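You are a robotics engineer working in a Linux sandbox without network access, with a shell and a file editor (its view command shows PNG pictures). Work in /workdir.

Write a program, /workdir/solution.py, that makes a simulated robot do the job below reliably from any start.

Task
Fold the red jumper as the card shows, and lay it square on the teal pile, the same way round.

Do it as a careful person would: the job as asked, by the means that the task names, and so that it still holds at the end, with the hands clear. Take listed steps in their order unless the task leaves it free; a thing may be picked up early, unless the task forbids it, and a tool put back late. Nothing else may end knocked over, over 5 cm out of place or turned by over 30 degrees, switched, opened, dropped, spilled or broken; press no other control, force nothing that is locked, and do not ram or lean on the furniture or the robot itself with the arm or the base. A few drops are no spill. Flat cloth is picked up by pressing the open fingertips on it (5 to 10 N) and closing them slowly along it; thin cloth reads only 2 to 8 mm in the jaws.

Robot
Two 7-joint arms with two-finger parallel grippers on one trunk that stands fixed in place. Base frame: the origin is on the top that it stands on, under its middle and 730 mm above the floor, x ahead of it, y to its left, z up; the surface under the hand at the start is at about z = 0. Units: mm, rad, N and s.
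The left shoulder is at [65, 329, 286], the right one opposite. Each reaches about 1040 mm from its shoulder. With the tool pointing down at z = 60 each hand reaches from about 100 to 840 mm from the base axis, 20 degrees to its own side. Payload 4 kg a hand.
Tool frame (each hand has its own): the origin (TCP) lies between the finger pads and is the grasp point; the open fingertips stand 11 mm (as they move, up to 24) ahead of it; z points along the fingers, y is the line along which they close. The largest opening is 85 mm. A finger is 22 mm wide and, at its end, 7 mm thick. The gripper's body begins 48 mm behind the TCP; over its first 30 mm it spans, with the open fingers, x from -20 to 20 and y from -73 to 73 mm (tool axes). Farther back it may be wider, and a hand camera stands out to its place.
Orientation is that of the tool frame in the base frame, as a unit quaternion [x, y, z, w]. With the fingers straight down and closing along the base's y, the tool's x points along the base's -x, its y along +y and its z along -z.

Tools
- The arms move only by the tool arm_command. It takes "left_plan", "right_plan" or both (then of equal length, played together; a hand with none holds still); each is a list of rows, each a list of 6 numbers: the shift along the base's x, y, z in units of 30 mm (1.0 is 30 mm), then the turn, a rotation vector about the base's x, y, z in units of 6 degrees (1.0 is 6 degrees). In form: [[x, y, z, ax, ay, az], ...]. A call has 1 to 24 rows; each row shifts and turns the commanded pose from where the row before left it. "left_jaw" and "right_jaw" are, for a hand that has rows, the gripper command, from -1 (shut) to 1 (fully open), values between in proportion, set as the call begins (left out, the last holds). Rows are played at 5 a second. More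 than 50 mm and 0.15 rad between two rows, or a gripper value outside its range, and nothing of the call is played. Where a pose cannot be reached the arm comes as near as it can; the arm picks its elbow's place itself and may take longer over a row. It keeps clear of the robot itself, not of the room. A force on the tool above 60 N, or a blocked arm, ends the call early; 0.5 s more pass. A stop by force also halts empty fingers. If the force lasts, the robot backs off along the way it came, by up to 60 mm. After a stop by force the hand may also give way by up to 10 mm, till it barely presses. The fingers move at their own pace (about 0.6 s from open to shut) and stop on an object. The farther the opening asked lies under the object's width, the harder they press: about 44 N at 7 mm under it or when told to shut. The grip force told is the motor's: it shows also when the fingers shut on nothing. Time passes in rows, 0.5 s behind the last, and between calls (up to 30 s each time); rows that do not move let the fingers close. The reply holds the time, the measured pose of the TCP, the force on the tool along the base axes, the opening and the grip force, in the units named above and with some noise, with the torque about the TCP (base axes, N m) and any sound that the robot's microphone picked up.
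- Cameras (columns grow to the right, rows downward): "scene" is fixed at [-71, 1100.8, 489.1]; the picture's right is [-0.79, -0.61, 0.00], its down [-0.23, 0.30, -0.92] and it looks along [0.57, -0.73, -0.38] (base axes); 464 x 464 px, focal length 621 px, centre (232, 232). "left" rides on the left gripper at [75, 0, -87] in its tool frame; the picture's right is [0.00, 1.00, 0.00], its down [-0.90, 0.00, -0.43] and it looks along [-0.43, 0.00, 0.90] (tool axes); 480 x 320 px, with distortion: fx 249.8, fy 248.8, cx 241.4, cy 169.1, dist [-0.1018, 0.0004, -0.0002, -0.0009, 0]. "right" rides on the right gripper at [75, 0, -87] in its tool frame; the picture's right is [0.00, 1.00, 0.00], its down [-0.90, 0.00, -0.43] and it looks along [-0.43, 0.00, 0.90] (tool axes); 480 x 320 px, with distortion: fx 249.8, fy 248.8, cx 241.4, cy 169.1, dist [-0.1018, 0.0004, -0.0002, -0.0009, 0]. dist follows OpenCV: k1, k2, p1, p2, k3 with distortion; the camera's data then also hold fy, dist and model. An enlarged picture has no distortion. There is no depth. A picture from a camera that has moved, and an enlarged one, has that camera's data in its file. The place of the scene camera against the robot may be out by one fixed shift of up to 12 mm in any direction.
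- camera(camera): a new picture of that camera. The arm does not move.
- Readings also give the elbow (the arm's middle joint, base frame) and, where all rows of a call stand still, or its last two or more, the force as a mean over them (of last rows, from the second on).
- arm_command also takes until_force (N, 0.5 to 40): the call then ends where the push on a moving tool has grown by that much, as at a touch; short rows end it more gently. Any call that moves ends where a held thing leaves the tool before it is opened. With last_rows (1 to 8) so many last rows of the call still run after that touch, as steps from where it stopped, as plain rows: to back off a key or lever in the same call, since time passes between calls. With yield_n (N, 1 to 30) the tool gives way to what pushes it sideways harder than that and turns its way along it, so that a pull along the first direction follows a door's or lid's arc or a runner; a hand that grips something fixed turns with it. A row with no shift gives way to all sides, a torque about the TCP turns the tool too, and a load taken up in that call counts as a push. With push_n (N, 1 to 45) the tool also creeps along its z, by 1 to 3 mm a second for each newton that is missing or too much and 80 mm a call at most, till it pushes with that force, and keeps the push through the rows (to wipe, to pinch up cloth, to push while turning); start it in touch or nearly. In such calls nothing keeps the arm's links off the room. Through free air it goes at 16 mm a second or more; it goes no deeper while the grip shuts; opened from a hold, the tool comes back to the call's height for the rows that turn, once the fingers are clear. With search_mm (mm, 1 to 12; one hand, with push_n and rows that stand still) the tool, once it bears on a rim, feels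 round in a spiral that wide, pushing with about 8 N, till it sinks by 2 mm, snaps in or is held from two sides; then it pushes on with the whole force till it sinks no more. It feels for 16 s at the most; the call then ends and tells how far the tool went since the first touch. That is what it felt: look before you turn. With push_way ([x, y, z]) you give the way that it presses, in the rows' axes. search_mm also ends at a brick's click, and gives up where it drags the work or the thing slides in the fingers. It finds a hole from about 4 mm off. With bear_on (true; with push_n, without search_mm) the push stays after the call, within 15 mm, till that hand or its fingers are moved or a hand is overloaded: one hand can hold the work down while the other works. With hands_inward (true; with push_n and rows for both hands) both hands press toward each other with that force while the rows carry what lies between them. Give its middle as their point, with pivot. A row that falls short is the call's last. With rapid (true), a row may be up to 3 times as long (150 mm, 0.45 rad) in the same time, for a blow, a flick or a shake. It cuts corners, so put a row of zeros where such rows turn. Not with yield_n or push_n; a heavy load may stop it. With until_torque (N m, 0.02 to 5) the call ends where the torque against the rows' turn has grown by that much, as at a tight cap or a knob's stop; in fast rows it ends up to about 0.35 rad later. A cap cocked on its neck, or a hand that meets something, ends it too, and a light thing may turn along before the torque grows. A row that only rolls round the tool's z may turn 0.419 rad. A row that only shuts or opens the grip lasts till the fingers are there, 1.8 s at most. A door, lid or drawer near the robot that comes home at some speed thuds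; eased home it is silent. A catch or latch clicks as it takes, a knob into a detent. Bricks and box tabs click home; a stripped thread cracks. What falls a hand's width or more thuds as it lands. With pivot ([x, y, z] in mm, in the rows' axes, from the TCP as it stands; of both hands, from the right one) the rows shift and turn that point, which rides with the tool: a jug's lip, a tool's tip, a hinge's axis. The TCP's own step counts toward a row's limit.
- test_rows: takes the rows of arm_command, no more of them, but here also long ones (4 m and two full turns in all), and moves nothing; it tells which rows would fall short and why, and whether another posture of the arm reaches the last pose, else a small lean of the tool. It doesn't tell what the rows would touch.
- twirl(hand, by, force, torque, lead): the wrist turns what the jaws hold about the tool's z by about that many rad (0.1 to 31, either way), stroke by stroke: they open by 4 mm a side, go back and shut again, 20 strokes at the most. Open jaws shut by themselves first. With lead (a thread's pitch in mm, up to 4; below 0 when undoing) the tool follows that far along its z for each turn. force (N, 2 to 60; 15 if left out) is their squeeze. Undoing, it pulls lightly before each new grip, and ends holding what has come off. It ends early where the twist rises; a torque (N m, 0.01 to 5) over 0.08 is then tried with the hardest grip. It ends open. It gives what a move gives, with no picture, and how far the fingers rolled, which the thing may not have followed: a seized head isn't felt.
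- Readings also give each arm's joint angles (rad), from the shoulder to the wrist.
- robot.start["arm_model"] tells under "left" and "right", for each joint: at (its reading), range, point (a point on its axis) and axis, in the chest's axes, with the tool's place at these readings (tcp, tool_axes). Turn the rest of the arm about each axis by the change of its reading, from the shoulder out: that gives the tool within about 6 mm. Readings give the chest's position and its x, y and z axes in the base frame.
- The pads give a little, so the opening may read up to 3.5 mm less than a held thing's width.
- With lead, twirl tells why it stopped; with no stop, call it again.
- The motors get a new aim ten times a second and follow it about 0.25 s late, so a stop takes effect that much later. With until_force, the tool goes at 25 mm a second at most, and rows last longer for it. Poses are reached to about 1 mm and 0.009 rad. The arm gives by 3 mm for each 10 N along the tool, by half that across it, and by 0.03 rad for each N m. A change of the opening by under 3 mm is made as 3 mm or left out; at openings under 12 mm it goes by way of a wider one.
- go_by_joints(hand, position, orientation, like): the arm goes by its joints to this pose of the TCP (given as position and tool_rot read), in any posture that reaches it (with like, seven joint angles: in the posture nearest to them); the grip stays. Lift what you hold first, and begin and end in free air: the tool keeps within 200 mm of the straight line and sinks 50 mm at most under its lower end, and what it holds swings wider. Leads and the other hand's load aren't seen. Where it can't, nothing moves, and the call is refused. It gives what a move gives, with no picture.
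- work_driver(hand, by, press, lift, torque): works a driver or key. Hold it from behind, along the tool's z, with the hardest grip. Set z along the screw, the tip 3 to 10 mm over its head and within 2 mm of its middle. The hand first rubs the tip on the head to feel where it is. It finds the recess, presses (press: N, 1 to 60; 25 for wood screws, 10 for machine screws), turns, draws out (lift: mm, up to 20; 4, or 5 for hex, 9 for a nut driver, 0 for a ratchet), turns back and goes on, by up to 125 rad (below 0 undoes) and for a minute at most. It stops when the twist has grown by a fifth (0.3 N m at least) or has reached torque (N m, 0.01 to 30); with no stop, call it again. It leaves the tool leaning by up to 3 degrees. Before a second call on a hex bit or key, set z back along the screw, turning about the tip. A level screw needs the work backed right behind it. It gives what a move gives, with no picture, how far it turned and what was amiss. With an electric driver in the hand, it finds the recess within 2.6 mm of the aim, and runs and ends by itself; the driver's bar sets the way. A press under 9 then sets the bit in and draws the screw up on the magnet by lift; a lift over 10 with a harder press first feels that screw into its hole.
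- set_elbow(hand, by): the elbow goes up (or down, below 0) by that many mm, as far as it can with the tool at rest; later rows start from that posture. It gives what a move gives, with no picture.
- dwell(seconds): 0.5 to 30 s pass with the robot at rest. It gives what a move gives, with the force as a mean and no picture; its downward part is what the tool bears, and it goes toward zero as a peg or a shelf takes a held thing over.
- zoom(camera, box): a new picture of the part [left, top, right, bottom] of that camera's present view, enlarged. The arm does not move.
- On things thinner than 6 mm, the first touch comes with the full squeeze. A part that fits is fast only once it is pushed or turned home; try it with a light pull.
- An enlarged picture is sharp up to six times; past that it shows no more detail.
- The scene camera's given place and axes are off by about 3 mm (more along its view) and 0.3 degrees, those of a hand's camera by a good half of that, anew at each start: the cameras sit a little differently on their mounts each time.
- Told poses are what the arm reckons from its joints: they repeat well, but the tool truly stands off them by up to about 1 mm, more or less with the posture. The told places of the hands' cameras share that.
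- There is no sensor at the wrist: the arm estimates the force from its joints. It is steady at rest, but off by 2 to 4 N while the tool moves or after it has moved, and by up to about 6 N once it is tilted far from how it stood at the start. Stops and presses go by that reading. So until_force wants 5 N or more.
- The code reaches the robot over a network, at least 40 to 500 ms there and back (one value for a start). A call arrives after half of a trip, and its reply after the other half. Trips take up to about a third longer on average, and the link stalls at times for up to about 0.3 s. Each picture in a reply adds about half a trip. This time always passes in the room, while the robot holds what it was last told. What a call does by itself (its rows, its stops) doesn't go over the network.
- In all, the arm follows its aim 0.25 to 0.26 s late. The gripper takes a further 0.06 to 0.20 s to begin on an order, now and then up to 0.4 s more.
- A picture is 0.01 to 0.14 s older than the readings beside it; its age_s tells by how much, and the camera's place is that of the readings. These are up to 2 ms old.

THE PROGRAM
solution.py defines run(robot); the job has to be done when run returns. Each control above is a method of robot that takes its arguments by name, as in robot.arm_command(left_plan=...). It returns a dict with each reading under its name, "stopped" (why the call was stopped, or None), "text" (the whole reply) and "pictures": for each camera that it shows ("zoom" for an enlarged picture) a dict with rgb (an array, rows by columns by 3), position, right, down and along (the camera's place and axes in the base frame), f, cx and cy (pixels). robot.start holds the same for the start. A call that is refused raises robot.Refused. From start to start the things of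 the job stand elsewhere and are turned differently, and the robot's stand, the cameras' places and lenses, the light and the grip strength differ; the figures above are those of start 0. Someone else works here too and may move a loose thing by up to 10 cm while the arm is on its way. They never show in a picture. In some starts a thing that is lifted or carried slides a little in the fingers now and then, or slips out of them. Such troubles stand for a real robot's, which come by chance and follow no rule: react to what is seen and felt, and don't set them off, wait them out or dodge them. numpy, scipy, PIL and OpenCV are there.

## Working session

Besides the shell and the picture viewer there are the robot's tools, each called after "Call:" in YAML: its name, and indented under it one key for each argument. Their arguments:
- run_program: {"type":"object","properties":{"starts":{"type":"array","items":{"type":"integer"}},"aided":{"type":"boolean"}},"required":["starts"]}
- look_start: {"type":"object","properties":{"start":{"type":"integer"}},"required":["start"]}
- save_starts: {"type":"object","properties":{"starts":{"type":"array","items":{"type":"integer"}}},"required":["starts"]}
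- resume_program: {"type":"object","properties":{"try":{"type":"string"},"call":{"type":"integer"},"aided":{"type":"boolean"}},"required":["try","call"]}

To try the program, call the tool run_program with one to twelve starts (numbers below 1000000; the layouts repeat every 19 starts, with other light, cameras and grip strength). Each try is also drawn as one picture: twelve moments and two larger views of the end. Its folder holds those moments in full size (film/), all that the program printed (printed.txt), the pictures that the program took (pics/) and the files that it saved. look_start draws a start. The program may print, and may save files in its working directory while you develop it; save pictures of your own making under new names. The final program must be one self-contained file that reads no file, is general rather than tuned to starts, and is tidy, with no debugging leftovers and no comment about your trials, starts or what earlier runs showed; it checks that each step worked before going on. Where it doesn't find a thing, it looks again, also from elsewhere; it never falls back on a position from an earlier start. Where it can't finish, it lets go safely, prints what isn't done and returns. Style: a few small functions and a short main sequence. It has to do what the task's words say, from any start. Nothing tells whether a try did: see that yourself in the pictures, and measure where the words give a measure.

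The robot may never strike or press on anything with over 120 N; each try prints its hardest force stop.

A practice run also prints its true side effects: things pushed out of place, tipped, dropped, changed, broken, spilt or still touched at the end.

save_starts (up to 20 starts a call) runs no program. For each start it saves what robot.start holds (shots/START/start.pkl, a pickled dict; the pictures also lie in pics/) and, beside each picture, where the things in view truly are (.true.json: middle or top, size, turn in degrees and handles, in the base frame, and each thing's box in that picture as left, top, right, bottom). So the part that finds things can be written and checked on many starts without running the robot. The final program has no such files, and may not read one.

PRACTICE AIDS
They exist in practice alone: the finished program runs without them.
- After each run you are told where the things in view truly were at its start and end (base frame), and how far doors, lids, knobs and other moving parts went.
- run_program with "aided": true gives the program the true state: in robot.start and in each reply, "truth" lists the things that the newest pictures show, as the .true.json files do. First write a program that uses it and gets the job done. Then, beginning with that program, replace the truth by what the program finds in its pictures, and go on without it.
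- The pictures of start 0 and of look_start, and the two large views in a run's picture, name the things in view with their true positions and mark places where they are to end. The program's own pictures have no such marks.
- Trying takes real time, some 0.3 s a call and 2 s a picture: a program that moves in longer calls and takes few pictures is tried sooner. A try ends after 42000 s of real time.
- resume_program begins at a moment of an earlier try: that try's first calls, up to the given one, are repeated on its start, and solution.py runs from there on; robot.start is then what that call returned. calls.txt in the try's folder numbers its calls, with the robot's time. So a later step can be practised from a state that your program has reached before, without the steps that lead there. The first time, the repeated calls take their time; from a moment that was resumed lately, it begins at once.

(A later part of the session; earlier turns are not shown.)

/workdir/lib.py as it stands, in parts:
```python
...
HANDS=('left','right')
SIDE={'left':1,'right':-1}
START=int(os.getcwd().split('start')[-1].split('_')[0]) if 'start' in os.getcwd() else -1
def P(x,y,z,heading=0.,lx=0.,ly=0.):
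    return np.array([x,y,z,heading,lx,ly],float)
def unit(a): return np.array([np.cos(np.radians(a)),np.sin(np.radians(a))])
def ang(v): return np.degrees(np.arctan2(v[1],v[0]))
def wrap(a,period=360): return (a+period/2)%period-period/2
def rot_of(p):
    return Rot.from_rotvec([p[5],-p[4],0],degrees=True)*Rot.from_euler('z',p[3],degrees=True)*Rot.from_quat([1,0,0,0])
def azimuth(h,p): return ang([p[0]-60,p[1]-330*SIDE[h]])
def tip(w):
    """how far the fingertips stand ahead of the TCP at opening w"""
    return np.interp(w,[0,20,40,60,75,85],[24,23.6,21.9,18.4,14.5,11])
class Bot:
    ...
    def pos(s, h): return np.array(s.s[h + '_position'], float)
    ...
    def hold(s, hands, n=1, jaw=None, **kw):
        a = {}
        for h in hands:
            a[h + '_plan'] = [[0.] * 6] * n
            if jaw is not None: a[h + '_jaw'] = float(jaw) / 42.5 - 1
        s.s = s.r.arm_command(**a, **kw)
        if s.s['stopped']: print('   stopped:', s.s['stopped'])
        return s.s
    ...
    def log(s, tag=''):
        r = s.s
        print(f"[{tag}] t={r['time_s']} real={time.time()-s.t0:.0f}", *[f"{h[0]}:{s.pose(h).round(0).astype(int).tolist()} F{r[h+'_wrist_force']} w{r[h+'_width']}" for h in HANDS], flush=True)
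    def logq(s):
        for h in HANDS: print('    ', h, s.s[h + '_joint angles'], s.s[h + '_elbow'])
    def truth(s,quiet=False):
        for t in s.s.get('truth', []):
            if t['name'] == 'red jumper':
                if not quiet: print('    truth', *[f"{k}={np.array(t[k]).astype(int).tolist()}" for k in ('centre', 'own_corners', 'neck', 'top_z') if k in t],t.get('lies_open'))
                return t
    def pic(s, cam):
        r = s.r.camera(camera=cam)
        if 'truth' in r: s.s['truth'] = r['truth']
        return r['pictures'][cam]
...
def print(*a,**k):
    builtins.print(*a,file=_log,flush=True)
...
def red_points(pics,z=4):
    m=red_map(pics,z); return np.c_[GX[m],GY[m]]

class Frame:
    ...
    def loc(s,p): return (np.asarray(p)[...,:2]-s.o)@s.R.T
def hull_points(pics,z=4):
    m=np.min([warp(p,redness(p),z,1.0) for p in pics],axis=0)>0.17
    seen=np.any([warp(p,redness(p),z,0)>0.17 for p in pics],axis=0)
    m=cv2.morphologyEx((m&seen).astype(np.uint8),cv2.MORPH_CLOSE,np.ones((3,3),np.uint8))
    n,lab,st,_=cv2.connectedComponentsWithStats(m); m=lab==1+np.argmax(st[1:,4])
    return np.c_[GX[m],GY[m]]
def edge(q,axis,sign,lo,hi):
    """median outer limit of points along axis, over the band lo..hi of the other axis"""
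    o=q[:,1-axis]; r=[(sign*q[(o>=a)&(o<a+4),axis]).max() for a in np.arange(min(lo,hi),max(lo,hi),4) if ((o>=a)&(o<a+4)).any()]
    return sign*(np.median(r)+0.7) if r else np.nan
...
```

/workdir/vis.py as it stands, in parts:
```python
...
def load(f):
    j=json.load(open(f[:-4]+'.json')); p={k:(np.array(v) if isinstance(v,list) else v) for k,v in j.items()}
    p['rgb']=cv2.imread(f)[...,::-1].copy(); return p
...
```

View /workdir/my/m.png

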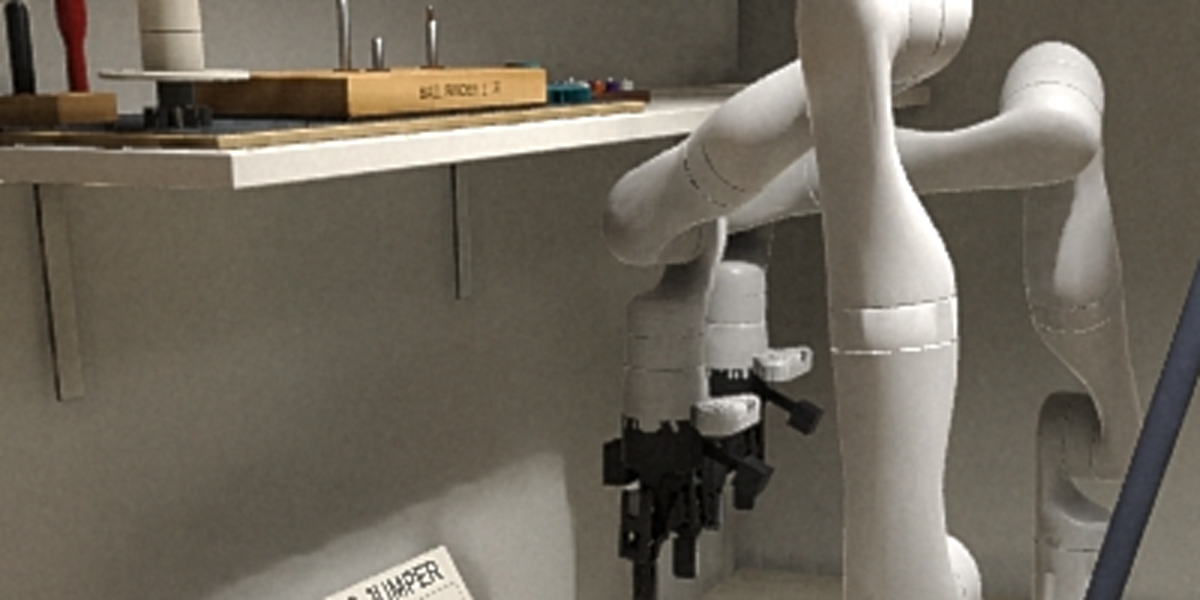

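```bash
cd /workdir
cat > lib2.py <<'E'
"""Poses are those of the shut fingertips: x, y, z, heading, lean x, lean y."""
from lib import *
import lib
TIP=24.; HAND=334.
def axis(p):
    n=np.radians(np.hypot(p[4],p[5])); s=np.sinc(n/np.pi)*np.pi/180
    return np.array([p[4]*s,p[5]*s,-np.cos(n)])
def wrist(p): return p[:3]-HAND*axis(p)
def shoulder(h): return np.array([60,330*SIDE[h],286.])
def at(xy,z,heading,lean=(0,0)): return P(xy[0],xy[1],z,heading,*lean)
class Arms(Bot):
    wall=745.
    def pose(s,h):
        p=Bot.pose(s,h); p[:3]+=TIP*axis(p); return p
    def ease(s,h,p,far=715):
        p=p.copy(); out=unit(azimuth(h,p))
        for _ in range(160):
            w=wrist(p); d=np.linalg.norm(w-shoulder(h))
            if d>far: p[4:]+=0.5*out
            elif d<262: p[4:]-=0.5*out
            elif w[2]>545 and w[0]>s.wall-250-70: p[4]+=0.5
            else: break
        return p
    def rows(s,goals,step,turn,far):
        ways={h:np.vstack([s.pose(h),g]) for h,g in goals.items()}
        n=len(next(iter(ways.values()))); t=np.linspace(0,n-1,(n-1)*24+1)
        dense={}
        for h,w in ways.items():
            d=np.array([np.interp(t,range(n),c) for c in w.T]).T
            d[1:]=[s.ease(h,p,far) for p in d[1:]]
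            d[:,:3]-=TIP*np.array([axis(p) for p in d]); dense[h]=d
            assert np.isfinite(d).all() and d[1:,0].max()<s.wall-62,'bad pose'
        cost=np.max([np.maximum(np.linalg.norm(np.diff(d[:,:3],axis=0),axis=1)/step,np.linalg.norm(np.diff(d[:,3:],axis=0),axis=1)/turn) for d in dense.values()],axis=0)
        c=np.r_[0,np.cumsum(cost+1e-6)]; knots=c[::24]
        ticks=np.r_[0,np.concatenate([np.linspace(a,b,int(np.ceil(b-a))+1)[1:] for a,b in zip(knots,knots[1:])])]
        return {h:np.array([np.interp(ticks,c,x) for x in d.T]).T for h,d in dense.items()}
    def move(s,left=None,right=None,step=48,turn=8,jaw=None,far=715,**kw):
        goals={h:np.array(w,float).reshape(-1,6) for h,w in (('left',left),('right',right)) if w is not None}
        pts=s.rows(goals,step,turn,far); N=len(next(iter(pts.values())))-1; parts=-(-N//24); size=-(-N//parts)
        for i in range(0,N,size):
            a={}
            for h,p in pts.items():
                p=p[i:i+size+1]; R=[rot_of(x) for x in p]
                a[h+'_plan']=[[*map(float,(v[:3]-u[:3])/30),*map(float,(B*A.inv()).as_rotvec(degrees=True)/6)] for u,v,A,B in zip(p,p[1:],R,R[1:])]
                j=jaw.get(h) if isinstance(jaw,dict) else jaw
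                if j is not None: a[h+'_jaw']=float(j)/42.5-1
            s.s=s.r.arm_command(**a,**kw)
            short=[f'{k}: {v}' for k,v in s.s.items() if 'out of reach' in k]
            miss=max(np.linalg.norm(s.pos(h)-p[min(i+size,N),:3]) for h,p in pts.items())
            if s.s['stopped'] or short or miss>15:
                print('   TROUBLE',s.s['stopped'],short,'miss',round(miss)); s.log('trouble'); s.logq()
                if miss>15: print(s.s['text']); raise RuntimeError('move failed')
        return s.s
    def joints(s,h,p):
        p=p.copy(); w=wrist(p)-shoulder(h); k=SIDE[h]; az=np.arctan2(w[1],w[0]); d=np.linalg.norm(w)
        j2=np.pi/2-np.arcsin(w[2]/d)-np.arccos((421**2+d*d-314**2)/(2*421*d)); j4=np.arccos((d*d-421**2-314**2)/(2*421*314))
        like=[-k*az,j2,0,j4,0,np.pi-j2-j4,k*(az-np.radians(p[3]))]
        s.s=s.r.go_by_joints(hand=h,position=[float(x) for x in p[:3]-TIP*axis(p)],orientation=[float(x) for x in rot_of(p).as_quat()],like=[float(x) for x in like])
    def tidy(s):
        for h in HANDS:
            q=s.s[h+'_joint angles']
            if abs(q[2])>0.45:
                s.joints(h,s.pose(h)); print('    tidy',h,q,'->',s.s[h+'_joint angles'])
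E
cat > solution.py <<'E'
import sys; sys.path.insert(0,'/workdir')
from lib2 import *
def look(b,tag,x=340):
    W={}
    for h in HANDS:
        p=b.pose(h); k=SIDE[h]; up=p.copy(); up[2]=max(p[2],100)
        W[h]=[up,P(np.clip(p[0],300,400),k*max(k*p[1],130),max(p[2],170),90*k),P(x,130*k,380,90*k,0,6*k)]
    b.move(**W,jaw=40); b.log(tag); b.tidy()
    pics=[b.pic('left'), b.pic('right')]; b.pic('scene'); return pics,b.truth()
def pinch(b,G,W=40,shift=None):
    b.move(**{h:[P(G[h][0],G[h][1],min(b.pose(h)[2],150),*G[h][3:]),G[h]+P(0,0,50)] for h in G},jaw=W)
    b.move(**G,step=25,far=732); b.log('down')
    if shift is None: b.hold(list(G),1,jaw=0)
    else: b.move(**{h:[G[h]+P(*shift,0),G[h]+P(*shift,1)] for h in G},jaw=0,step=12,far=732)
    b.log('shut'); b.truth()
def grip(xy,inward,heading,W,tilt=0,side=(0,0),z=0.):
    lean=tilt*unit(inward)+np.array(side)
    p=at(xy,z+(W/2+7)*np.sin(np.radians(abs(tilt)))+11*np.sin(np.radians(np.hypot(*side))),heading,lean)
    p[:3]+=(TIP-tip(W))*axis(p); return p
def release(b,hands,W=30):
    b.hold(hands,1,jaw=W); b.log('open')
def hem_frame(pts,F):
    for _ in range(2):
        q=F.loc(pts); a,c=edge(q,0,1,-100,-40),edge(q,0,1,40,100); u=(a+c)/2
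        l,r=edge(q,1,1,u-16,u-6),edge(q,1,-1,u-16,u-6)
        F=Frame(F.w(u-355,(l+r)/2),F.a+np.degrees(np.arctan2(a-c,140)))
    return F
def arc(src,dst,z1,rise,heading,lean0,lean1,n=6):
    out=[]
    for f in np.linspace(0,1,n+1)[1:]:
        c=(1-np.cos(np.pi*f))/2
        out.append(at(src+(dst-src)*c,z1*c+rise*np.sin(np.pi*f),heading,np.array(lean0)*(1-c)+np.array(lean1)*c))
    return out
def run(robot):
    b=Arms(robot); t=b.truth(); V=((START-17)//19)%12
    method='ABD'[V%3]; sync=(V//3)%2; big=V//6; s_sh=[135,115,95][(V+V//3)%3]; print('variant',method,'sync',sync,'big',big,'shoulder',s_sh)
    oc=np.array(t['own_corners']); c=np.array(t['centre'])
    b.joints('right',P(380,-100,200,0)); b.joints('left',P(400,300,200,0))
    G={}
    for h,q in zip(HANDS,oc[:2]):
        d=(q-c)[:2]; d/=np.linalg.norm(d)
        G[h]=grip(q[:2]-12*d,0,ang(d),30,z=1)
    pinch(b,G,30)
    def both(*way,hd=90,**kw):
        b.move(left=[P(x,s,z,hd) for x,s,z in way],right=[P(x,-s,z,-hd) for x,s,z in way],**kw)
    b.move(left=[G['left']+P(-20,0,100),P(400,330,200,90),P(370,335,350,90)],right=[G['right']+P(-30,-30,100),P(400,-100,200,-60),P(370,-335,350,-90)]); b.log('up'); b.logq()
    both((300,335,276),(330,335,176),(450,320,66),(540,280,16)); b.log('laid')
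    release(b,HANDS,40)
    pics,t=look(b,'look1')
    pts=red_points(pics); mid=np.median(pts[:,1]); pts=pts[abs(pts[:,1]-mid)<180]
    hem={h:pts[np.argmax(pts@[-1,0.6*SIDE[h]])] for h in HANDS}; print('hem',hem)
    G={h:grip(hem[h]+[8,-16*SIDE[h]],0,90*SIDE[h],36,z=1) for h in HANDS}
    pinch(b,G,36)
    s=np.linalg.norm(G['left'][:2]-G['right'][:2])/2; x0=(G['left'][0]+G['right'][0])/2
    both((x0+60,s,96),(x0+200,s,170),(x0+320,s,116),(min(x0+400,660),s,10)); b.log('flipped')
    release(b,HANDS,36)
    pics,t=look(b,'look2')
    pts=red_points(pics); F=hem_frame(pts,Frame((300,0),0)); q=F.loc(pts)
    s=s_sh
    G={h:grip(F.w(edge(q,0,-1,SIDE[h]*(s-8),SIDE[h]*(s+8))+13,SIDE[h]*s),0,0,28,z=1) for h in HANDS}
    pinch(b,G,28)
    b.move(**{h:[P(x,s*SIDE[h],z,0,l,-8*SIDE[h]) for x,z,l in [(380,150,0),(450,375,25),(620,385,50),(620,335,50),(450,185,20),(320,75,-10),(230,10,-25)]] for h in HANDS}); b.log('laid'); b.logq()
    release(b,HANDS,28)
    pics,t=look(b,'look3')
    pts=red_points(pics); F=hem_frame(pts,Frame((200,0),0)); q=F.loc(pts); print('frame',F.o,F.a,'top',q[:,0].min())
    cuff={}
    for k in (1,-1):
        z=q[(k*q[:,1]>145)&(q[:,0]>200)]
        if len(z)<20: cuff[k]=(320,k*125); continue
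        u=z[:,0].max(); outer=edge(q,1,k,u-25,u-10); cuff[k]=(u,outer-21*k); print('cuff',k,cuff[k])
    if method=='B':
        G={h:grip(F.w(cuff[SIDE[h]][0]-8,cuff[SIDE[h]][1]+3*SIDE[h]),F.a+180,F.a+90*SIDE[h],28,z=1) for h in HANDS}
        pinch(b,G,28)
        b.move(**{h:[G[h]+P(-10,0,40),at(F.w(290,120*SIDE[h]),40,G[h][3]),at(F.w(306,118*SIDE[h]),9,G[h][3])] for h in HANDS},step=30)
        release(b,HANDS,24)
        pics,t=look(b,'look3b'); q=F.loc(red_points(pics))
    for k in (1,-1):
        near,far=('left','right') if k>0 else ('right','left')
        inward=F.a-90*k
        e0=edge(q,1,k,45,60)
        uf={'A':340,'B':300,'D':298}[method]; e1=edge(q,1,k,uf-8,uf+8)
        W=36; a0=26; a1=26; W1=W
        if method=='D': a1=max(26,k*e1-137+18); W1=min(84,a1+8)
        print('side',k,e0,e1,a1)
        hd={near:F.a,far:F.a}
        G={near:grip(F.w(52,e0-k*(a0-W/2)),inward,hd[near],W,6,-8*unit(F.a)),far:grip(F.w(uf,e1-k*(a1-W1/2)),inward,hd[far],W1,6,6*unit(F.a))}
        b.move(**{near:P(G[near][0]+30,G[near][1],170,*G[near][3:]),far:P(440,-k*130,170,hd[far])})
        b.move(**{far:P(G[far][0],G[far][1],120,*G[far][3:])})
        pinch(b,G,{near:W,far:W1},shift=unit(inward)*W/2 if sync else None); b.logq()
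        way={}
        for h,u,v in ((near,52,e0-k*a0),(far,uf,e1-k*a1)):
            r=k*v-83; dst=F.w(u,k*(83-r)); src=F.w(u,v)
            way[h]=arc(src,dst,14,r+4,hd[h],G[h][4:],-20*unit(inward)+(6 if h==far else -8)*unit(F.a))
        b.move(**way,step=30); b.log('folded'); b.pic('scene')
        release(b,HANDS,30)
        b.move(**{h:b.pose(h)+P(0,0,100) for h in HANDS})
        b.move(**{far:P(480,-k*160,170,0),near:P(270,k*140,170,0)})
        pics,t=look(b,'side'); q=F.loc(hull_points(pics,6))
        print('edges',[(np.round(edge(q,1,1,u,u+20)),np.round(edge(q,1,-1,u,u+20))) for u in (40,100,160,220,280,325)],'ends',q[:,0].min(),q[:,0].max())
    mid=(edge(q,1,1,330,345)+edge(q,1,-1,330,345))/2; top=q[abs(q[:,1])<60,0].min(); end=edge(q,0,1,-60,60)
    a,W,tilt=[(30,40,8),(52,62,8),(30,44,35),(52,66,30)][V//3]
    G={h:grip(F.w(end-a+W/2,mid+52*SIDE[h]),F.a+180,F.a+90*SIDE[h],W,tilt,-12*SIDE[h]*unit(F.a+90)) for h in HANDS}
    pinch(b,G,W,shift=unit(F.a+180)*W/2 if sync else None); b.logq()
    u1=top+6+a; r=(end-a-u1)/2
    b.move(**{h:arc(F.w(end-a,mid+52*SIDE[h]),F.w(u1,mid+52*SIDE[h]),22,r*0.85,G[h][3],G[h][4:],10*unit(F.a)-12*SIDE[h]*unit(F.a+90),8) for h in HANDS},step=35); b.log('hem'); b.pic('scene')
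    release(b,HANDS,40)
    pics,t=look(b,'hemmed'); q=F.loc(hull_points(pics,10))
    mid=(edge(q,1,1,100,160)+edge(q,1,-1,100,160))/2; end=edge(q,0,1,mid-40,mid+40); print('package',q.min(0),q.max(0),mid,end)
    a,W,tilt=[(35,50,20),(40,60,45)][big]
    G={'left':grip(F.w(end-a+W/2,mid),F.a+180,F.a+90,W,tilt)}
    b.move(right=P(380,-250,280,-90))
    pinch(b,G,W); b.pic('left')
    T=Frame((329,684),-25); hd=T.a+90
    src=F.w(end-a,mid)
    b.move(left=[at(src+[-30,0],70,F.a+90,G['left'][4:]/2),at(src+[-110,0],170,F.a+90),at(src+[-80,20],250,F.a+90)],step=35); b.log('lifted'); b.pic('scene'); b.pic('right'); b.truth()
    b.move(left=[at([360,400],250,hd),at(T.w(95,0),235,hd),at(T.w(85,0),195,hd),at(T.w(20,0),140,hd,15*unit(T.a)),at(T.w(-93+a,0),66,hd,35*unit(T.a))],step=35); b.log('placed'); b.pic('scene'); b.truth()
    release(b,['left'],45)
    p=b.pose('left'); b.move(left=[p+P(*(-40*unit(T.a)),30),p+P(*(-40*unit(T.a)),120),P(330,620,280,hd)],step=35); b.log('end'); b.pic('left'); b.pic('scene'); b.truth()
E
cat > my/dry.py <<'E'
"""dry run of solution.py against a fake robot with made-up silhouettes"""
import sys; sys.path.insert(0,'/workdir')
import numpy as np, pickle, lib, lib2
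from scipy.spatial.transform import Rotation as Rot
class Fake:
    def __init__(s):
        s.start=pickle.load(open('/workdir/shots/17/start.pkl','rb')); s.start['truth']=[dict(name='red jumper',centre=[502,233,24],own_corners=[[504,330,5],[601,158,3]],neck=[0,0,0])]; s.st=dict(s.start); s.n=0
    def out(s): s.st['stopped']=None; return dict(s.st)
    def fix(s,h,hd=None):
        p=np.array(s.st[h+'_position']); R=Rot.from_quat(s.st[h+'_tool_rot']); w=p-310*R.apply([0,0,1]); d=np.linalg.norm(w-lib2.shoulder(h))
        x=R.apply([1,0,0]); j=lib.SIDE[h]*np.radians(lib.wrap(lib.azimuth(h,w)-lib.ang(x))); s.st[h+'_joint angles']=[0,0,0,0,0,0,j]
        if d>733 or d<250 or abs(j)>2.8: print('KIN',h,p.round(),round(d),round(j,2))
        return w
    def go_by_joints(s,hand,position,orientation,like): s.st[hand+'_position']=position; s.st[hand+'_tool_rot']=orientation; s.fix(hand); return s.out()
    def arm_command(s,**a):
        n=len(a.get('left_plan',a.get('right_plan'))); assert n<=24; s.n+=n
        for i in range(n):
            for h in lib.HANDS:
                if h+'_plan' in a:
                    r=np.array(a[h+'_plan'][i]); assert np.linalg.norm(r[:3])*30<=50 and np.radians(np.linalg.norm(r[3:])*6)<=0.15,r
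                    s.st[h+'_position']=s.st[h+'_position']+r[:3]*30; s.st[h+'_tool_rot']=(Rot.from_rotvec(r[3:]*6,degrees=True)*Rot.from_quat(s.st[h+'_tool_rot'])).as_quat()
            w=[s.fix(h) for h in lib.HANDS]
            if np.linalg.norm(w[0]-w[1])<150: print('WRISTS',np.round(w))
        return s.out()
    def camera(s,camera): return s.start
import solution as S
def box(x0,x1,w): g=np.mgrid[x0:x1:2,-w:w+1:2].reshape(2,-1).T; return g.astype(float)
shapes=iter([box(268,470,128),box(340,690,140)]+[np.vstack([box(200,555,140),box(240,520,190)])]*(2 if int(sys.argv[1])%3==1 else 1)+[box(200,555,140),box(200,555,85),box(200,385,85)])
S.red_points=S.hull_points=lambda *a:next(shapes); S.START=17+19*int(sys.argv[1])
f=Fake(); S.run(f); print('rows',f.n)
E
for v in 0 1 2 9; do python3 my/dry.py $v | grep -v "truth\|^\[\|   left\|   right" | cut -c1-150| head -20; done
```

```text
variant A sync 0 big 0 shoulder 135
variant B sync 0 big 0 shoulder 115
variant D sync 0 big 0 shoulder 95
variant A sync 1 big 1 shoulder 135Traceback (most recent call last):
  File "/workdir/my/dry.py", line 30, in <module>
    f=Fake(); S.run(f); print('rows',f.n)
              ~~~~~^^^
  File "/workdir/solution.py", line 41, in run
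    d=(q-c)[:2]; d/=np.linalg.norm(d)
                 ^^^^^^^^^^^^^^^^^^^^
numpy._core._exceptions._UFuncOutputCastingError: Cannot cast ufunc 'divide' output from dtype('float64') to dtype('int64') with casting rule 'same_kind'
Traceback (most recent call last):
  File "/workdir/my/dry.py", line 30, in <module>
    f=Fake(); S.run(f); print('rows',f.n)
              ~~~~~^^^
  File "/workdir/solution.py", line 41, in run
    d=(q-c)[:2]; d/=np.linalg.norm(d)
                 ^^^^^^^^^^^^^^^^^^^^
numpy._core._exceptions._UFuncOutputCastingError: Cannot cast ufunc 'divide' output from dtype('float64') to dtype('int64') with casting rule 'same_kind'
Traceback (most recent call last):
  File "/workdir/my/dry.py", line 30, in <module>
    f=Fake(); S.run(f); print('rows',f.n)
              ~~~~~^^^
  File "/workdir/solution.py", line 41, in run
    d=(q-c)[:2]; d/=np.linalg.norm(d)
                 ^^^^^^^^^^^^^^^^^^^^
numpy._core._exceptions._UFuncOutputCastingError: Cannot cast ufunc 'divide' output from dtype('float64') to dtype('int64') with casting rule 'same_kind'
Traceback (most recent call last):
  File "/workdir/my/dry.py", line 30, in <module>
    f=Fake(); S.run(f); print('rows',f.n)
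              ~~~~~^^^
  File "/workdir/solution.py", line 41, in run
    d=(q-c)[:2]; d/=np.linalg.norm(d)
                 ^^^^^^^^^^^^^^^^^^^^
numpy._core._exceptions._UFuncOutputCastingError: Cannot cast ufunc 'divide' output from dtype('float64') to dtype('int64') with casting rule 'same_kind'
```

```bash
cd /workdir && sed -i 's/centre=\[502,233,24\]/centre=[502.,233,24]/' my/dry.py; for v in 0 1 2 9; do python3 my/dry.py $v 2>&1| grep -v "truth\|^\[\|   left\|   right" | cut -c1-150| head -20; done
```

```text
variant A sync 0 big 0 shoulder 135
hem {'left': array([268., 128.]), 'right': array([ 268., -128.])}
frame [1.99700000e+02 2.84217094e-14] 0.0 top 0.30000000000001137
cuff 1 (np.float64(318.3), np.float64(169.7))
cuff -1 (np.float64(318.3), np.float64(-169.7))
side 1 190.69999999999996 140.7 26
edges [(np.float64(141.0), np.float64(-141.0)), (np.float64(141.0), np.float64(-141.0)), (np.float64(141.0), np.float64(-141.0)), (np.float64(141.0), 
side -1 -140.70000000000002 -140.7 26
edges [(np.float64(86.0), np.float64(-86.0)), (np.float64(86.0), np.float64(-86.0)), (np.float64(86.0), np.float64(-86.0)), (np.float64(86.0), np.floa
package [  0.3 -85. ] [184.3  85. ] -1.4210854715202004e-14 185.0
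rows 399
variant B sync 0 big 0 shoulder 115
hem {'left': array([268., 128.]), 'right': array([ 268., -128.])}
frame [1.99700000e+02 2.84217094e-14] 0.0 top 0.30000000000001137
cuff 1 (np.float64(318.3), np.float64(169.7))
cuff -1 (np.float64(318.3), np.float64(-169.7))
side 1 190.69999999999996 190.7 26
WRISTS [[328. 217. 499.]
 [461. 168. 458.]]
WRISTS [[328. 217. 499.]
 [465. 217. 450.]]
edges [(np.float64(141.0), np.float64(-141.0)), (np.float64(141.0), np.float64(-141.0)), (np.float64(141.0), np.float64(-141.0)), (np.float64(141.0), 
side -1 -140.70000000000002 -140.7 26
WRISTS [[ 461. -118.  460.]
 [ 328. -167.  499.]]
WRISTS [[ 465. -167.  450.]
 [ 328. -167.  499.]]
edges [(np.float64(86.0), np.float64(-86.0)), (np.float64(86.0), np.float64(-86.0)), (np.float64(86.0), np.float64(-86.0)), (np.float64(86.0), np.floa
package [  0.3 -85. ] [184.3  85. ] -1.4210854715202004e-14 185.0
rows 430
variant D sync 0 big 0 shoulder 95
hem {'left': array([268., 128.]), 'right': array([ 268., -128.])}
frame [1.99700000e+02 2.84217094e-14] 0.0 top 0.30000000000001137
cuff 1 (np.float64(318.3), np.float64(169.7))
cuff -1 (np.float64(318.3), np.float64(-169.7))
side 1 190.69999999999996 190.7 71.69999999999999
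WRISTS [[328. 217. 499.]
 [464. 193. 450.]]
edges [(np.float64(141.0), np.float64(-141.0)), (np.float64(141.0), np.float64(-141.0)), (np.float64(141.0), np.float64(-141.0)), (np.float64(141.0), 
side -1 -140.70000000000002 -140.7 26
WRISTS [[ 459. -117.  460.]
 [ 328. -167.  499.]]
WRISTS [[ 463. -166.  450.]
 [ 328. -167.  499.]]
edges [(np.float64(86.0), np.float64(-86.0)), (np.float64(86.0), np.float64(-86.0)), (np.float64(86.0), np.float64(-86.0)), (np.float64(86.0), np.floa
package [  0.3 -85. ] [184.3  85. ] -1.4210854715202004e-14 185.0
rows 400
variant A sync 1 big 1 shoulder 135
hem {'left': array([268., 128.]), 'right': array([ 268., -128.])}
frame [1.99700000e+02 2.84217094e-14] 0.0 top 0.30000000000001137
cuff 1 (np.float64(318.3), np.float64(169.7))
cuff -1 (np.float64(318.3), np.float64(-169.7))
side 1 190.69999999999996 140.7 26
edges [(np.float64(141.0), np.float64(-141.0)), (np.float64(141.0), np.float64(-141.0)), (np.float64(141.0), np.float64(-141.0)), (np.float64(141.0), 
side -1 -140.70000000000002 -140.7 26
edges [(np.float64(86.0), np.float64(-86.0)), (np.float64(86.0), np.float64(-86.0)), (np.float64(86.0), np.float64(-86.0)), (np.float64(86.0), np.floa
package [  0.3 -85. ] [184.3  85. ] -1.4210854715202004e-14 185.0
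rows 408
```

```bash
cd /workdir && sed -i 's/W,6,-8\*unit(F.a))/W,6,-5*unit(F.a))/; s/W1,6,6\*unit(F.a))/W1,6)/; s/(6 if h==far else -8)/(0 if h==far else -5)/' solution.py && for v in 1 2; do python3 my/dry.py $v 2>&1| grep -A1 "WRI\|KIN\|rows\|Error" | cut -c1-150| head -20; done
```

```text
rows 430
rows 400
```

Call:
run_program:
  starts: [17,36,55,74,93,112,131,150,169,188,207,226]
  aided: true

```text
start 17: the program crashed; ended at 121 s after 52 calls; force stops 1, the hardest at 89 N; side effects: jumper is still touched; picture: runs/012_start17/film.png
truly, at the start (base frame, mm): red jumper middle [502.0, 233.0, 24.0], its own corners (two of the hem, then the upper outer ends) [[504.0, 330.0, 5.0], [601.0, 158.0, 3.0], [532.0, 193.0, 9.0], [449.0, 221.0, 3.0]], the middle of its top edge [565.0, 265.0, 1.0], 20% lying open; folding card middle [610.0, 620.0, 133.0], turned -90.0 degrees; folded teal jumper middle [329.0, 684.0, 38.0], turned -115.0 degrees; folded teal jumper middle [333.0, 688.0, 13.0], turned -118.0 degrees
truly, at the end (base frame, mm): red jumper middle [355.0, -9.0, 6.0], its own corners (two of the hem, then the upper outer ends) [[437.0, 180.0, 6.0], [503.0, -187.0, 5.0], [219.0, -131.0, 6.0], [213.0, 40.0, 13.0]], the middle of its top edge [173.0, 8.0, 2.0], 72% lying open
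Traceback (most recent call last):
  File "solution.py", line 94, in run
    b.move(**way,step=30); b.log('folded'); b.pic('scene')
    ~~~~~~^^^^^^^^^^^^^^^
  File "/workdir/lib2.py", line 52, in move
    if miss>15: print(s.s['text']); raise RuntimeError('move failed')
                                    ^^^^^^^^^^^^^^^^^^^^^^^^^^^^^^^^^
RuntimeError: move failed

start 36: the program crashed; ended at 132 s after 60 calls; force stops 1, the hardest at 70 N; side effects: jumper is still touched; picture: runs/012_start36/film.png
truly, at the start (base frame, mm): red jumper middle [502.0, 233.0, 24.0], its own corners (two of the hem, then the upper outer ends) [[504.0, 330.0, 5.0], [601.0, 158.0, 3.0], [532.0, 193.0, 9.0], [449.0, 221.0, 3.0]], the middle of its top edge [565.0, 265.0, 1.0], 20% lying open; folding card middle [610.0, 620.0, 133.0], turned -90.0 degrees; folded teal jumper middle [329.0, 684.0, 38.0], turned -115.0 degrees; folded teal jumper middle [333.0, 688.0, 13.0], turned -118.0 degrees
truly, at the end (base frame, mm): red jumper middle [381.0, -6.0, 8.0], its own corners (two of the hem, then the upper outer ends) [[528.0, 85.0, 11.0], [497.0, -74.0, 9.0], [247.0, -107.0, 1.0], [256.0, 76.0, 18.0]], the middle of its top edge [183.0, 11.0, 2.0], 58% lying open
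Traceback (most recent call last):
  File "solution.py", line 94, in run
    b.move(**way,step=30); b.log('folded'); b.pic('scene')
    ~~~~~~^^^^^^^^^^^^^^^
  File "/workdir/lib2.py", line 52, in move
    if miss>15: print(s.s['text']); raise RuntimeError('move failed')
                                    ^^^^^^^^^^^^^^^^^^^^^^^^^^^^^^^^^
RuntimeError: move failed

start 55: the program crashed; ended at 119 s after 52 calls; force stops 1, the hardest at 75 N; side effects: jumper is still touched; picture: runs/012_start55/film.png
truly, at the start (base frame, mm): red jumper middle [502.0, 233.0, 24.0], its own corners (two of the hem, then the upper outer ends) [[504.0, 330.0, 5.0], [601.0, 158.0, 3.0], [532.0, 193.0, 9.0], [449.0, 221.0, 3.0]], the middle of its top edge [565.0, 265.0, 1.0], 20% lying open; folding card middle [610.0, 620.0, 133.0], turned -90.0 degrees; folded teal jumper middle [329.0, 684.0, 38.0], turned -115.0 degrees; folded teal jumper middle [333.0, 688.0, 13.0], turned -118.0 degrees
truly, at the end (base frame, mm): red jumper middle [382.0, -30.0, 8.0], its own corners (two of the hem, then the upper outer ends) [[514.0, 30.0, 21.0], [546.0, -119.0, 6.0], [264.0, -126.0, 2.0], [243.0, 5.0, 23.0]], the middle of its top edge [182.0, -14.0, 15.0], 51% lying open
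Traceback (most recent call last):
  File "solution.py", line 94, in run
    b.move(**way,step=30); b.log('folded'); b.pic('scene')
    ~~~~~~^^^^^^^^^^^^^^^
  File "/workdir/lib2.py", line 52, in move
    if miss>15: print(s.s['text']); raise RuntimeError('move failed')
                                    ^^^^^^^^^^^^^^^^^^^^^^^^^^^^^^^^^
RuntimeError: move failed

start 74: the program crashed; ended at 111 s after 51 calls; force stops 1, the hardest at 83 N; side effects: jumper is still touched; picture: runs/012_start74/film.png
truly, at the start (base frame, mm): red jumper middle [502.0, 233.0, 24.0], its own corners (two of the hem, then the upper outer ends) [[504.0, 331.0, 5.0], [601.0, 158.0, 3.0], [532.0, 194.0, 9.0], [449.0, 221.0, 3.0]], the middle of its top edge [564.0, 265.0, 1.0], 20% lying open; folding card middle [609.0, 620.0, 133.0], turned -90.0 degrees; folded teal jumper middle [328.0, 685.0, 38.0], turned -115.0 degrees; folded teal jumper middle [332.0, 688.0, 13.0], turned -118.0 degrees
truly, at the end (base frame, mm): red jumper middle [381.0, -37.0, 9.0], its own corners (two of the hem, then the upper outer ends) [[526.0, 23.0, 24.0], [537.0, -164.0, 5.0], [247.0, -123.0, 11.0], [239.0, -2.0, 11.0]], the middle of its top edge [180.0, 3.0, 2.0], 51% lying open
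Traceback (most recent call last):
  File "solution.py", line 94, in run
    b.move(**way,step=30); b.log('folded'); b.pic('scene')
    ~~~~~~^^^^^^^^^^^^^^^
  File "/workdir/lib2.py", line 52, in move
    if miss>15: print(s.s['text']); raise RuntimeError('move failed')
                                    ^^^^^^^^^^^^^^^^^^^^^^^^^^^^^^^^^
RuntimeError: move failed

start 93: the program crashed; ended at 140 s after 60 calls; force stops 1, the hardest at 88 N; side effects: jumper is still touched; picture: runs/012_start93/film.png
truly, at the start (base frame, mm): red jumper middle [502.0, 233.0, 24.0], its own corners (two of the hem, then the upper outer ends) [[504.0, 331.0, 5.0], [601.0, 158.0, 3.0], [532.0, 194.0, 9.0], [449.0, 221.0, 3.0]], the middle of its top edge [564.0, 265.0, 1.0], 20% lying open; folding card middle [609.0, 620.0, 133.0], turned -90.0 degrees; folded teal jumper middle [328.0, 685.0, 38.0], turned -115.0 degrees; folded teal jumper middle [332.0, 688.0, 13.0], turned -118.0 degrees
truly, at the end (base frame, mm): red jumper middle [390.0, -30.0, 9.0], its own corners (two of the hem, then the upper outer ends) [[534.0, 13.0, 11.0], [541.0, -137.0, 10.0], [276.0, -117.0, 14.0], [254.0, 34.0, 20.0]], the middle of its top edge [194.0, -9.0, 22.0], 48% lying open
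Traceback (most recent call last):
  File "solution.py", line 94, in run
    b.move(**way,step=30); b.log('folded'); b.pic('scene')
    ~~~~~~^^^^^^^^^^^^^^^
  File "/workdir/lib2.py", line 52, in move
    if miss>15: print(s.s['text']); raise RuntimeError('move failed')
                                    ^^^^^^^^^^^^^^^^^^^^^^^^^^^^^^^^^
RuntimeError: move failed

start 112: the program ran to its end; ended at 176 s after 86 calls; force stops 0; side effects: none; picture: runs/012_start112/film.png
truly, at the start (base frame, mm): red jumper middle [502.0, 233.0, 24.0], its own corners (two of the hem, then the upper outer ends) [[504.0, 330.0, 5.0], [601.0, 158.0, 3.0], [532.0, 193.0, 9.0], [449.0, 221.0, 3.0]], the middle of its top edge [565.0, 265.0, 1.0], 20% lying open; folding card middle [610.0, 620.0, 133.0], turned -90.0 degrees
truly, at the end (base frame, mm): red jumper middle [381.0, 634.0, 51.0], its own corners (two of the hem, then the upper outer ends) [[393.0, 523.0, 1.0], [457.0, 450.0, 11.0], [403.0, 647.0, 54.0], [412.0, 606.0, 28.0]], the middle of its top edge [428.0, 684.0, 50.0], 27% lying open; folded teal jumper middle [329.0, 684.0, 38.0], turned -115.0 degrees; folded teal jumper middle [333.0, 688.0, 13.0], turned -118.0 degrees; folding card middle [610.0, 620.0, 133.0], turned -90.0 degrees

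start 131: the program crashed; ended at 124 s after 61 calls; force stops 0; side effects: none; picture: runs/012_start131/film.png
truly, at the start (base frame, mm): red jumper middle [502.0, 233.0, 24.0], its own corners (two of the hem, then the upper outer ends) [[504.0, 331.0, 5.0], [601.0, 158.0, 3.0], [532.0, 194.0, 9.0], [449.0, 221.0, 3.0]], the middle of its top edge [564.0, 265.0, 1.0], 20% lying open; folding card middle [609.0, 620.0, 133.0], turned -90.0 degrees; folded teal jumper middle [328.0, 685.0, 38.0], turned -115.0 degrees; folded teal jumper middle [332.0, 688.0, 13.0], turned -118.0 degrees
truly, at the end (base frame, mm): red jumper middle [388.0, -41.0, 7.0], its own corners (two of the hem, then the upper outer ends) [[538.0, -47.0, 10.0], [528.0, -166.0, 6.0], [250.0, -124.0, 4.0], [257.0, 31.0, 9.0]], the middle of its top edge [188.0, 5.0, 2.0], 59% lying open
Traceback (most recent call last):
  File "solution.py", line 103, in run
    pinch(b,G,W,shift=unit(F.a+180)*W/2 if sync else None); b.logq()
    ~~~~~^^^^^^^^^^^^^^^^^^^^^^^^^^^^^^^^^^^^^^^^^^^^^^^^^
  File "solution.py", line 11, in pinch
    b.move(**{h:[P(G[h][0],G[h][1],min(b.pose(h)[2],150),*G[h][3:]),G[h]+P(0,0,50)] for h in G},jaw=W)
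    ~~~~~~^^^^^^^^^^^^^^^^^^^^^^^^^^^^^^^^^^^^^^^^^^^^^^^^^^^^^^^^^^^^^^^^^^^^^^^^^^^^^^^^^^^^^^^^^^^^
  File "/workdir/lib2.py", line 52, in move
    if miss>15: print(s.s['text']); raise RuntimeError('move failed')
                                    ^^^^^^^^^^^^^^^^^^^^^^^^^^^^^^^^^
RuntimeError: move failed

start 150: the program crashed; ended at 132 s after 60 calls; force stops 1, the hardest at 97 N; side effects: jumper is still touched; picture: runs/012_start150/film.png
truly, at the start (base frame, mm): red jumper middle [502.0, 233.0, 24.0], its own corners (two of the hem, then the upper outer ends) [[504.0, 331.0, 5.0], [601.0, 158.0, 3.0], [532.0, 194.0, 9.0], [449.0, 221.0, 3.0]], the middle of its top edge [564.0, 265.0, 1.0], 20% lying open; folding card middle [609.0, 620.0, 133.0], turned -90.0 degrees; folded teal jumper middle [328.0, 685.0, 38.0], turned -115.0 degrees
truly, at the end (base frame, mm): red jumper middle [363.0, -56.0, 9.0], its own corners (two of the hem, then the upper outer ends) [[478.0, -63.0, 5.0], [494.0, -161.0, 5.0], [248.0, -138.0, 1.0], [212.0, -32.0, 5.0]], the middle of its top edge [180.0, -30.0, 13.0], 53% lying open
Traceback (most recent call last):
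  File "solution.py", line 94, in run
    b.move(**way,step=30); b.log('folded'); b.pic('scene')
    ~~~~~~^^^^^^^^^^^^^^^
  File "/workdir/lib2.py", line 52, in move
    if miss>15: print(s.s['text']); raise RuntimeError('move failed')
                                    ^^^^^^^^^^^^^^^^^^^^^^^^^^^^^^^^^
RuntimeError: move failed

start 169: the program crashed; ended at 118 s after 51 calls; force stops 1, the hardest at 88 N; side effects: jumper is still touched; picture: runs/012_start169/film.png
truly, at the start (base frame, mm): red jumper middle [502.0, 233.0, 24.0], its own corners (two of the hem, then the upper outer ends) [[504.0, 331.0, 5.0], [601.0, 158.0, 3.0], [532.0, 194.0, 9.0], [449.0, 221.0, 3.0]], the middle of its top edge [564.0, 265.0, 1.0], 20% lying open; folding card middle [609.0, 620.0, 133.0], turned -90.0 degrees; folded teal jumper middle [328.0, 685.0, 38.0], turned -115.0 degrees; folded teal jumper middle [332.0, 688.0, 13.0], turned -118.0 degrees
truly, at the end (base frame, mm): red jumper middle [374.0, -31.0, 8.0], its own corners (two of the hem, then the upper outer ends) [[517.0, -8.0, 9.0], [505.0, -124.0, 6.0], [231.0, -129.0, 6.0], [241.0, 30.0, 21.0]], the middle of its top edge [184.0, 4.0, 2.0], 56% lying open
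Traceback (most recent call last):
  File "solution.py", line 94, in run
    b.move(**way,step=30); b.log('folded'); b.pic('scene')
    ~~~~~~^^^^^^^^^^^^^^^
  File "/workdir/lib2.py", line 52, in move
    if miss>15: print(s.s['text']); raise RuntimeError('move failed')
                                    ^^^^^^^^^^^^^^^^^^^^^^^^^^^^^^^^^
RuntimeError: move failed

start 188: the program crashed; ended at 120 s after 51 calls; force stops 1, the hardest at 74 N; side effects: jumper is still touched; picture: runs/012_start188/film.png
truly, at the start (base frame, mm): red jumper middle [502.0, 233.0, 24.0], its own corners (two of the hem, then the upper outer ends) [[504.0, 330.0, 5.0], [601.0, 158.0, 3.0], [532.0, 193.0, 9.0], [449.0, 221.0, 3.0]], the middle of its top edge [565.0, 265.0, 1.0], 20% lying open; folding card middle [610.0, 620.0, 133.0], turned -90.0 degrees; folded teal jumper middle [329.0, 684.0, 38.0], turned -115.0 degrees; folded teal jumper middle [333.0, 688.0, 13.0], turned -118.0 degrees
truly, at the end (base frame, mm): red jumper middle [350.0, -23.0, 7.0], its own corners (two of the hem, then the upper outer ends) [[360.0, 185.0, 6.0], [515.0, -157.0, 5.0], [223.0, -127.0, 10.0], [212.0, -8.0, 16.0]], the middle of its top edge [173.0, 3.0, 3.0], 61% lying open
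Traceback (most recent call last):
  File "solution.py", line 94, in run
    b.move(**way,step=30); b.log('folded'); b.pic('scene')
    ~~~~~~^^^^^^^^^^^^^^^
  File "/workdir/lib2.py", line 52, in move
    if miss>15: print(s.s['text']); raise RuntimeError('move failed')
                                    ^^^^^^^^^^^^^^^^^^^^^^^^^^^^^^^^^
RuntimeError: move failed

start 207: the program crashed; ended at 136 s after 61 calls; force stops 1, the hardest at 72 N; side effects: jumper is still touched; picture: runs/012_start207/film.png
truly, at the start (base frame, mm): red jumper middle [502.0, 233.0, 24.0], its own corners (two of the hem, then the upper outer ends) [[504.0, 331.0, 5.0], [601.0, 158.0, 3.0], [532.0, 194.0, 9.0], [449.0, 221.0, 3.0]], the middle of its top edge [564.0, 265.0, 1.0], 20% lying open; folding card middle [609.0, 620.0, 133.0], turned -90.0 degrees; folded teal jumper middle [328.0, 685.0, 38.0], turned -115.0 degrees; folded teal jumper middle [332.0, 688.0, 13.0], turned -118.0 degrees
truly, at the end (base frame, mm): red jumper middle [383.0, -21.0, 9.0], its own corners (two of the hem, then the upper outer ends) [[507.0, 27.0, 8.0], [493.0, -121.0, 9.0], [247.0, -128.0, 3.0], [258.0, 64.0, 11.0]], the middle of its top edge [188.0, 4.0, 2.0], 56% lying open
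Traceback (most recent call last):
  File "solution.py", line 94, in run
    b.move(**way,step=30); b.log('folded'); b.pic('scene')
    ~~~~~~^^^^^^^^^^^^^^^
  File "/workdir/lib2.py", line 52, in move
    if miss>15: print(s.s['text']); raise RuntimeError('move failed')
                                    ^^^^^^^^^^^^^^^^^^^^^^^^^^^^^^^^^
RuntimeError: move failed

start 226: the program crashed; ended at 119 s after 51 calls; force stops 1, the hardest at 72 N; side effects: jumper is still touched; picture: runs/012_start226/film.png
truly, at the start (base frame, mm): red jumper middle [502.0, 233.0, 24.0], its own corners (two of the hem, then the upper outer ends) [[504.0, 331.0, 5.0], [601.0, 158.0, 3.0], [532.0, 194.0, 9.0], [449.0, 221.0, 3.0]], the middle of its top edge [564.0, 265.0, 1.0], 20% lying open; folding card middle [609.0, 620.0, 133.0], turned -90.0 degrees; folded teal jumper middle [328.0, 685.0, 38.0], turned -115.0 degrees; folded teal jumper middle [332.0, 688.0, 13.0], turned -118.0 degrees
truly, at the end (base frame, mm): red jumper middle [389.0, -18.0, 9.0], its own corners (two of the hem, then the upper outer ends) [[542.0, 42.0, 11.0], [548.0, -131.0, 9.0], [260.0, -112.0, 8.0], [262.0, 51.0, 16.0]], the middle of its top edge [195.0, -6.0, 6.0], 52% lying open
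Traceback (most recent call last):
  File "solution.py", line 94, in run
    b.move(**way,step=30); b.log('folded'); b.pic('scene')
    ~~~~~~^^^^^^^^^^^^^^^
  File "/workdir/lib2.py", line 52, in move
    if miss>15: print(s.s['text']); raise RuntimeError('move failed')
                                    ^^^^^^^^^^^^^^^^^^^^^^^^^^^^^^^^^
RuntimeError: move failed
```

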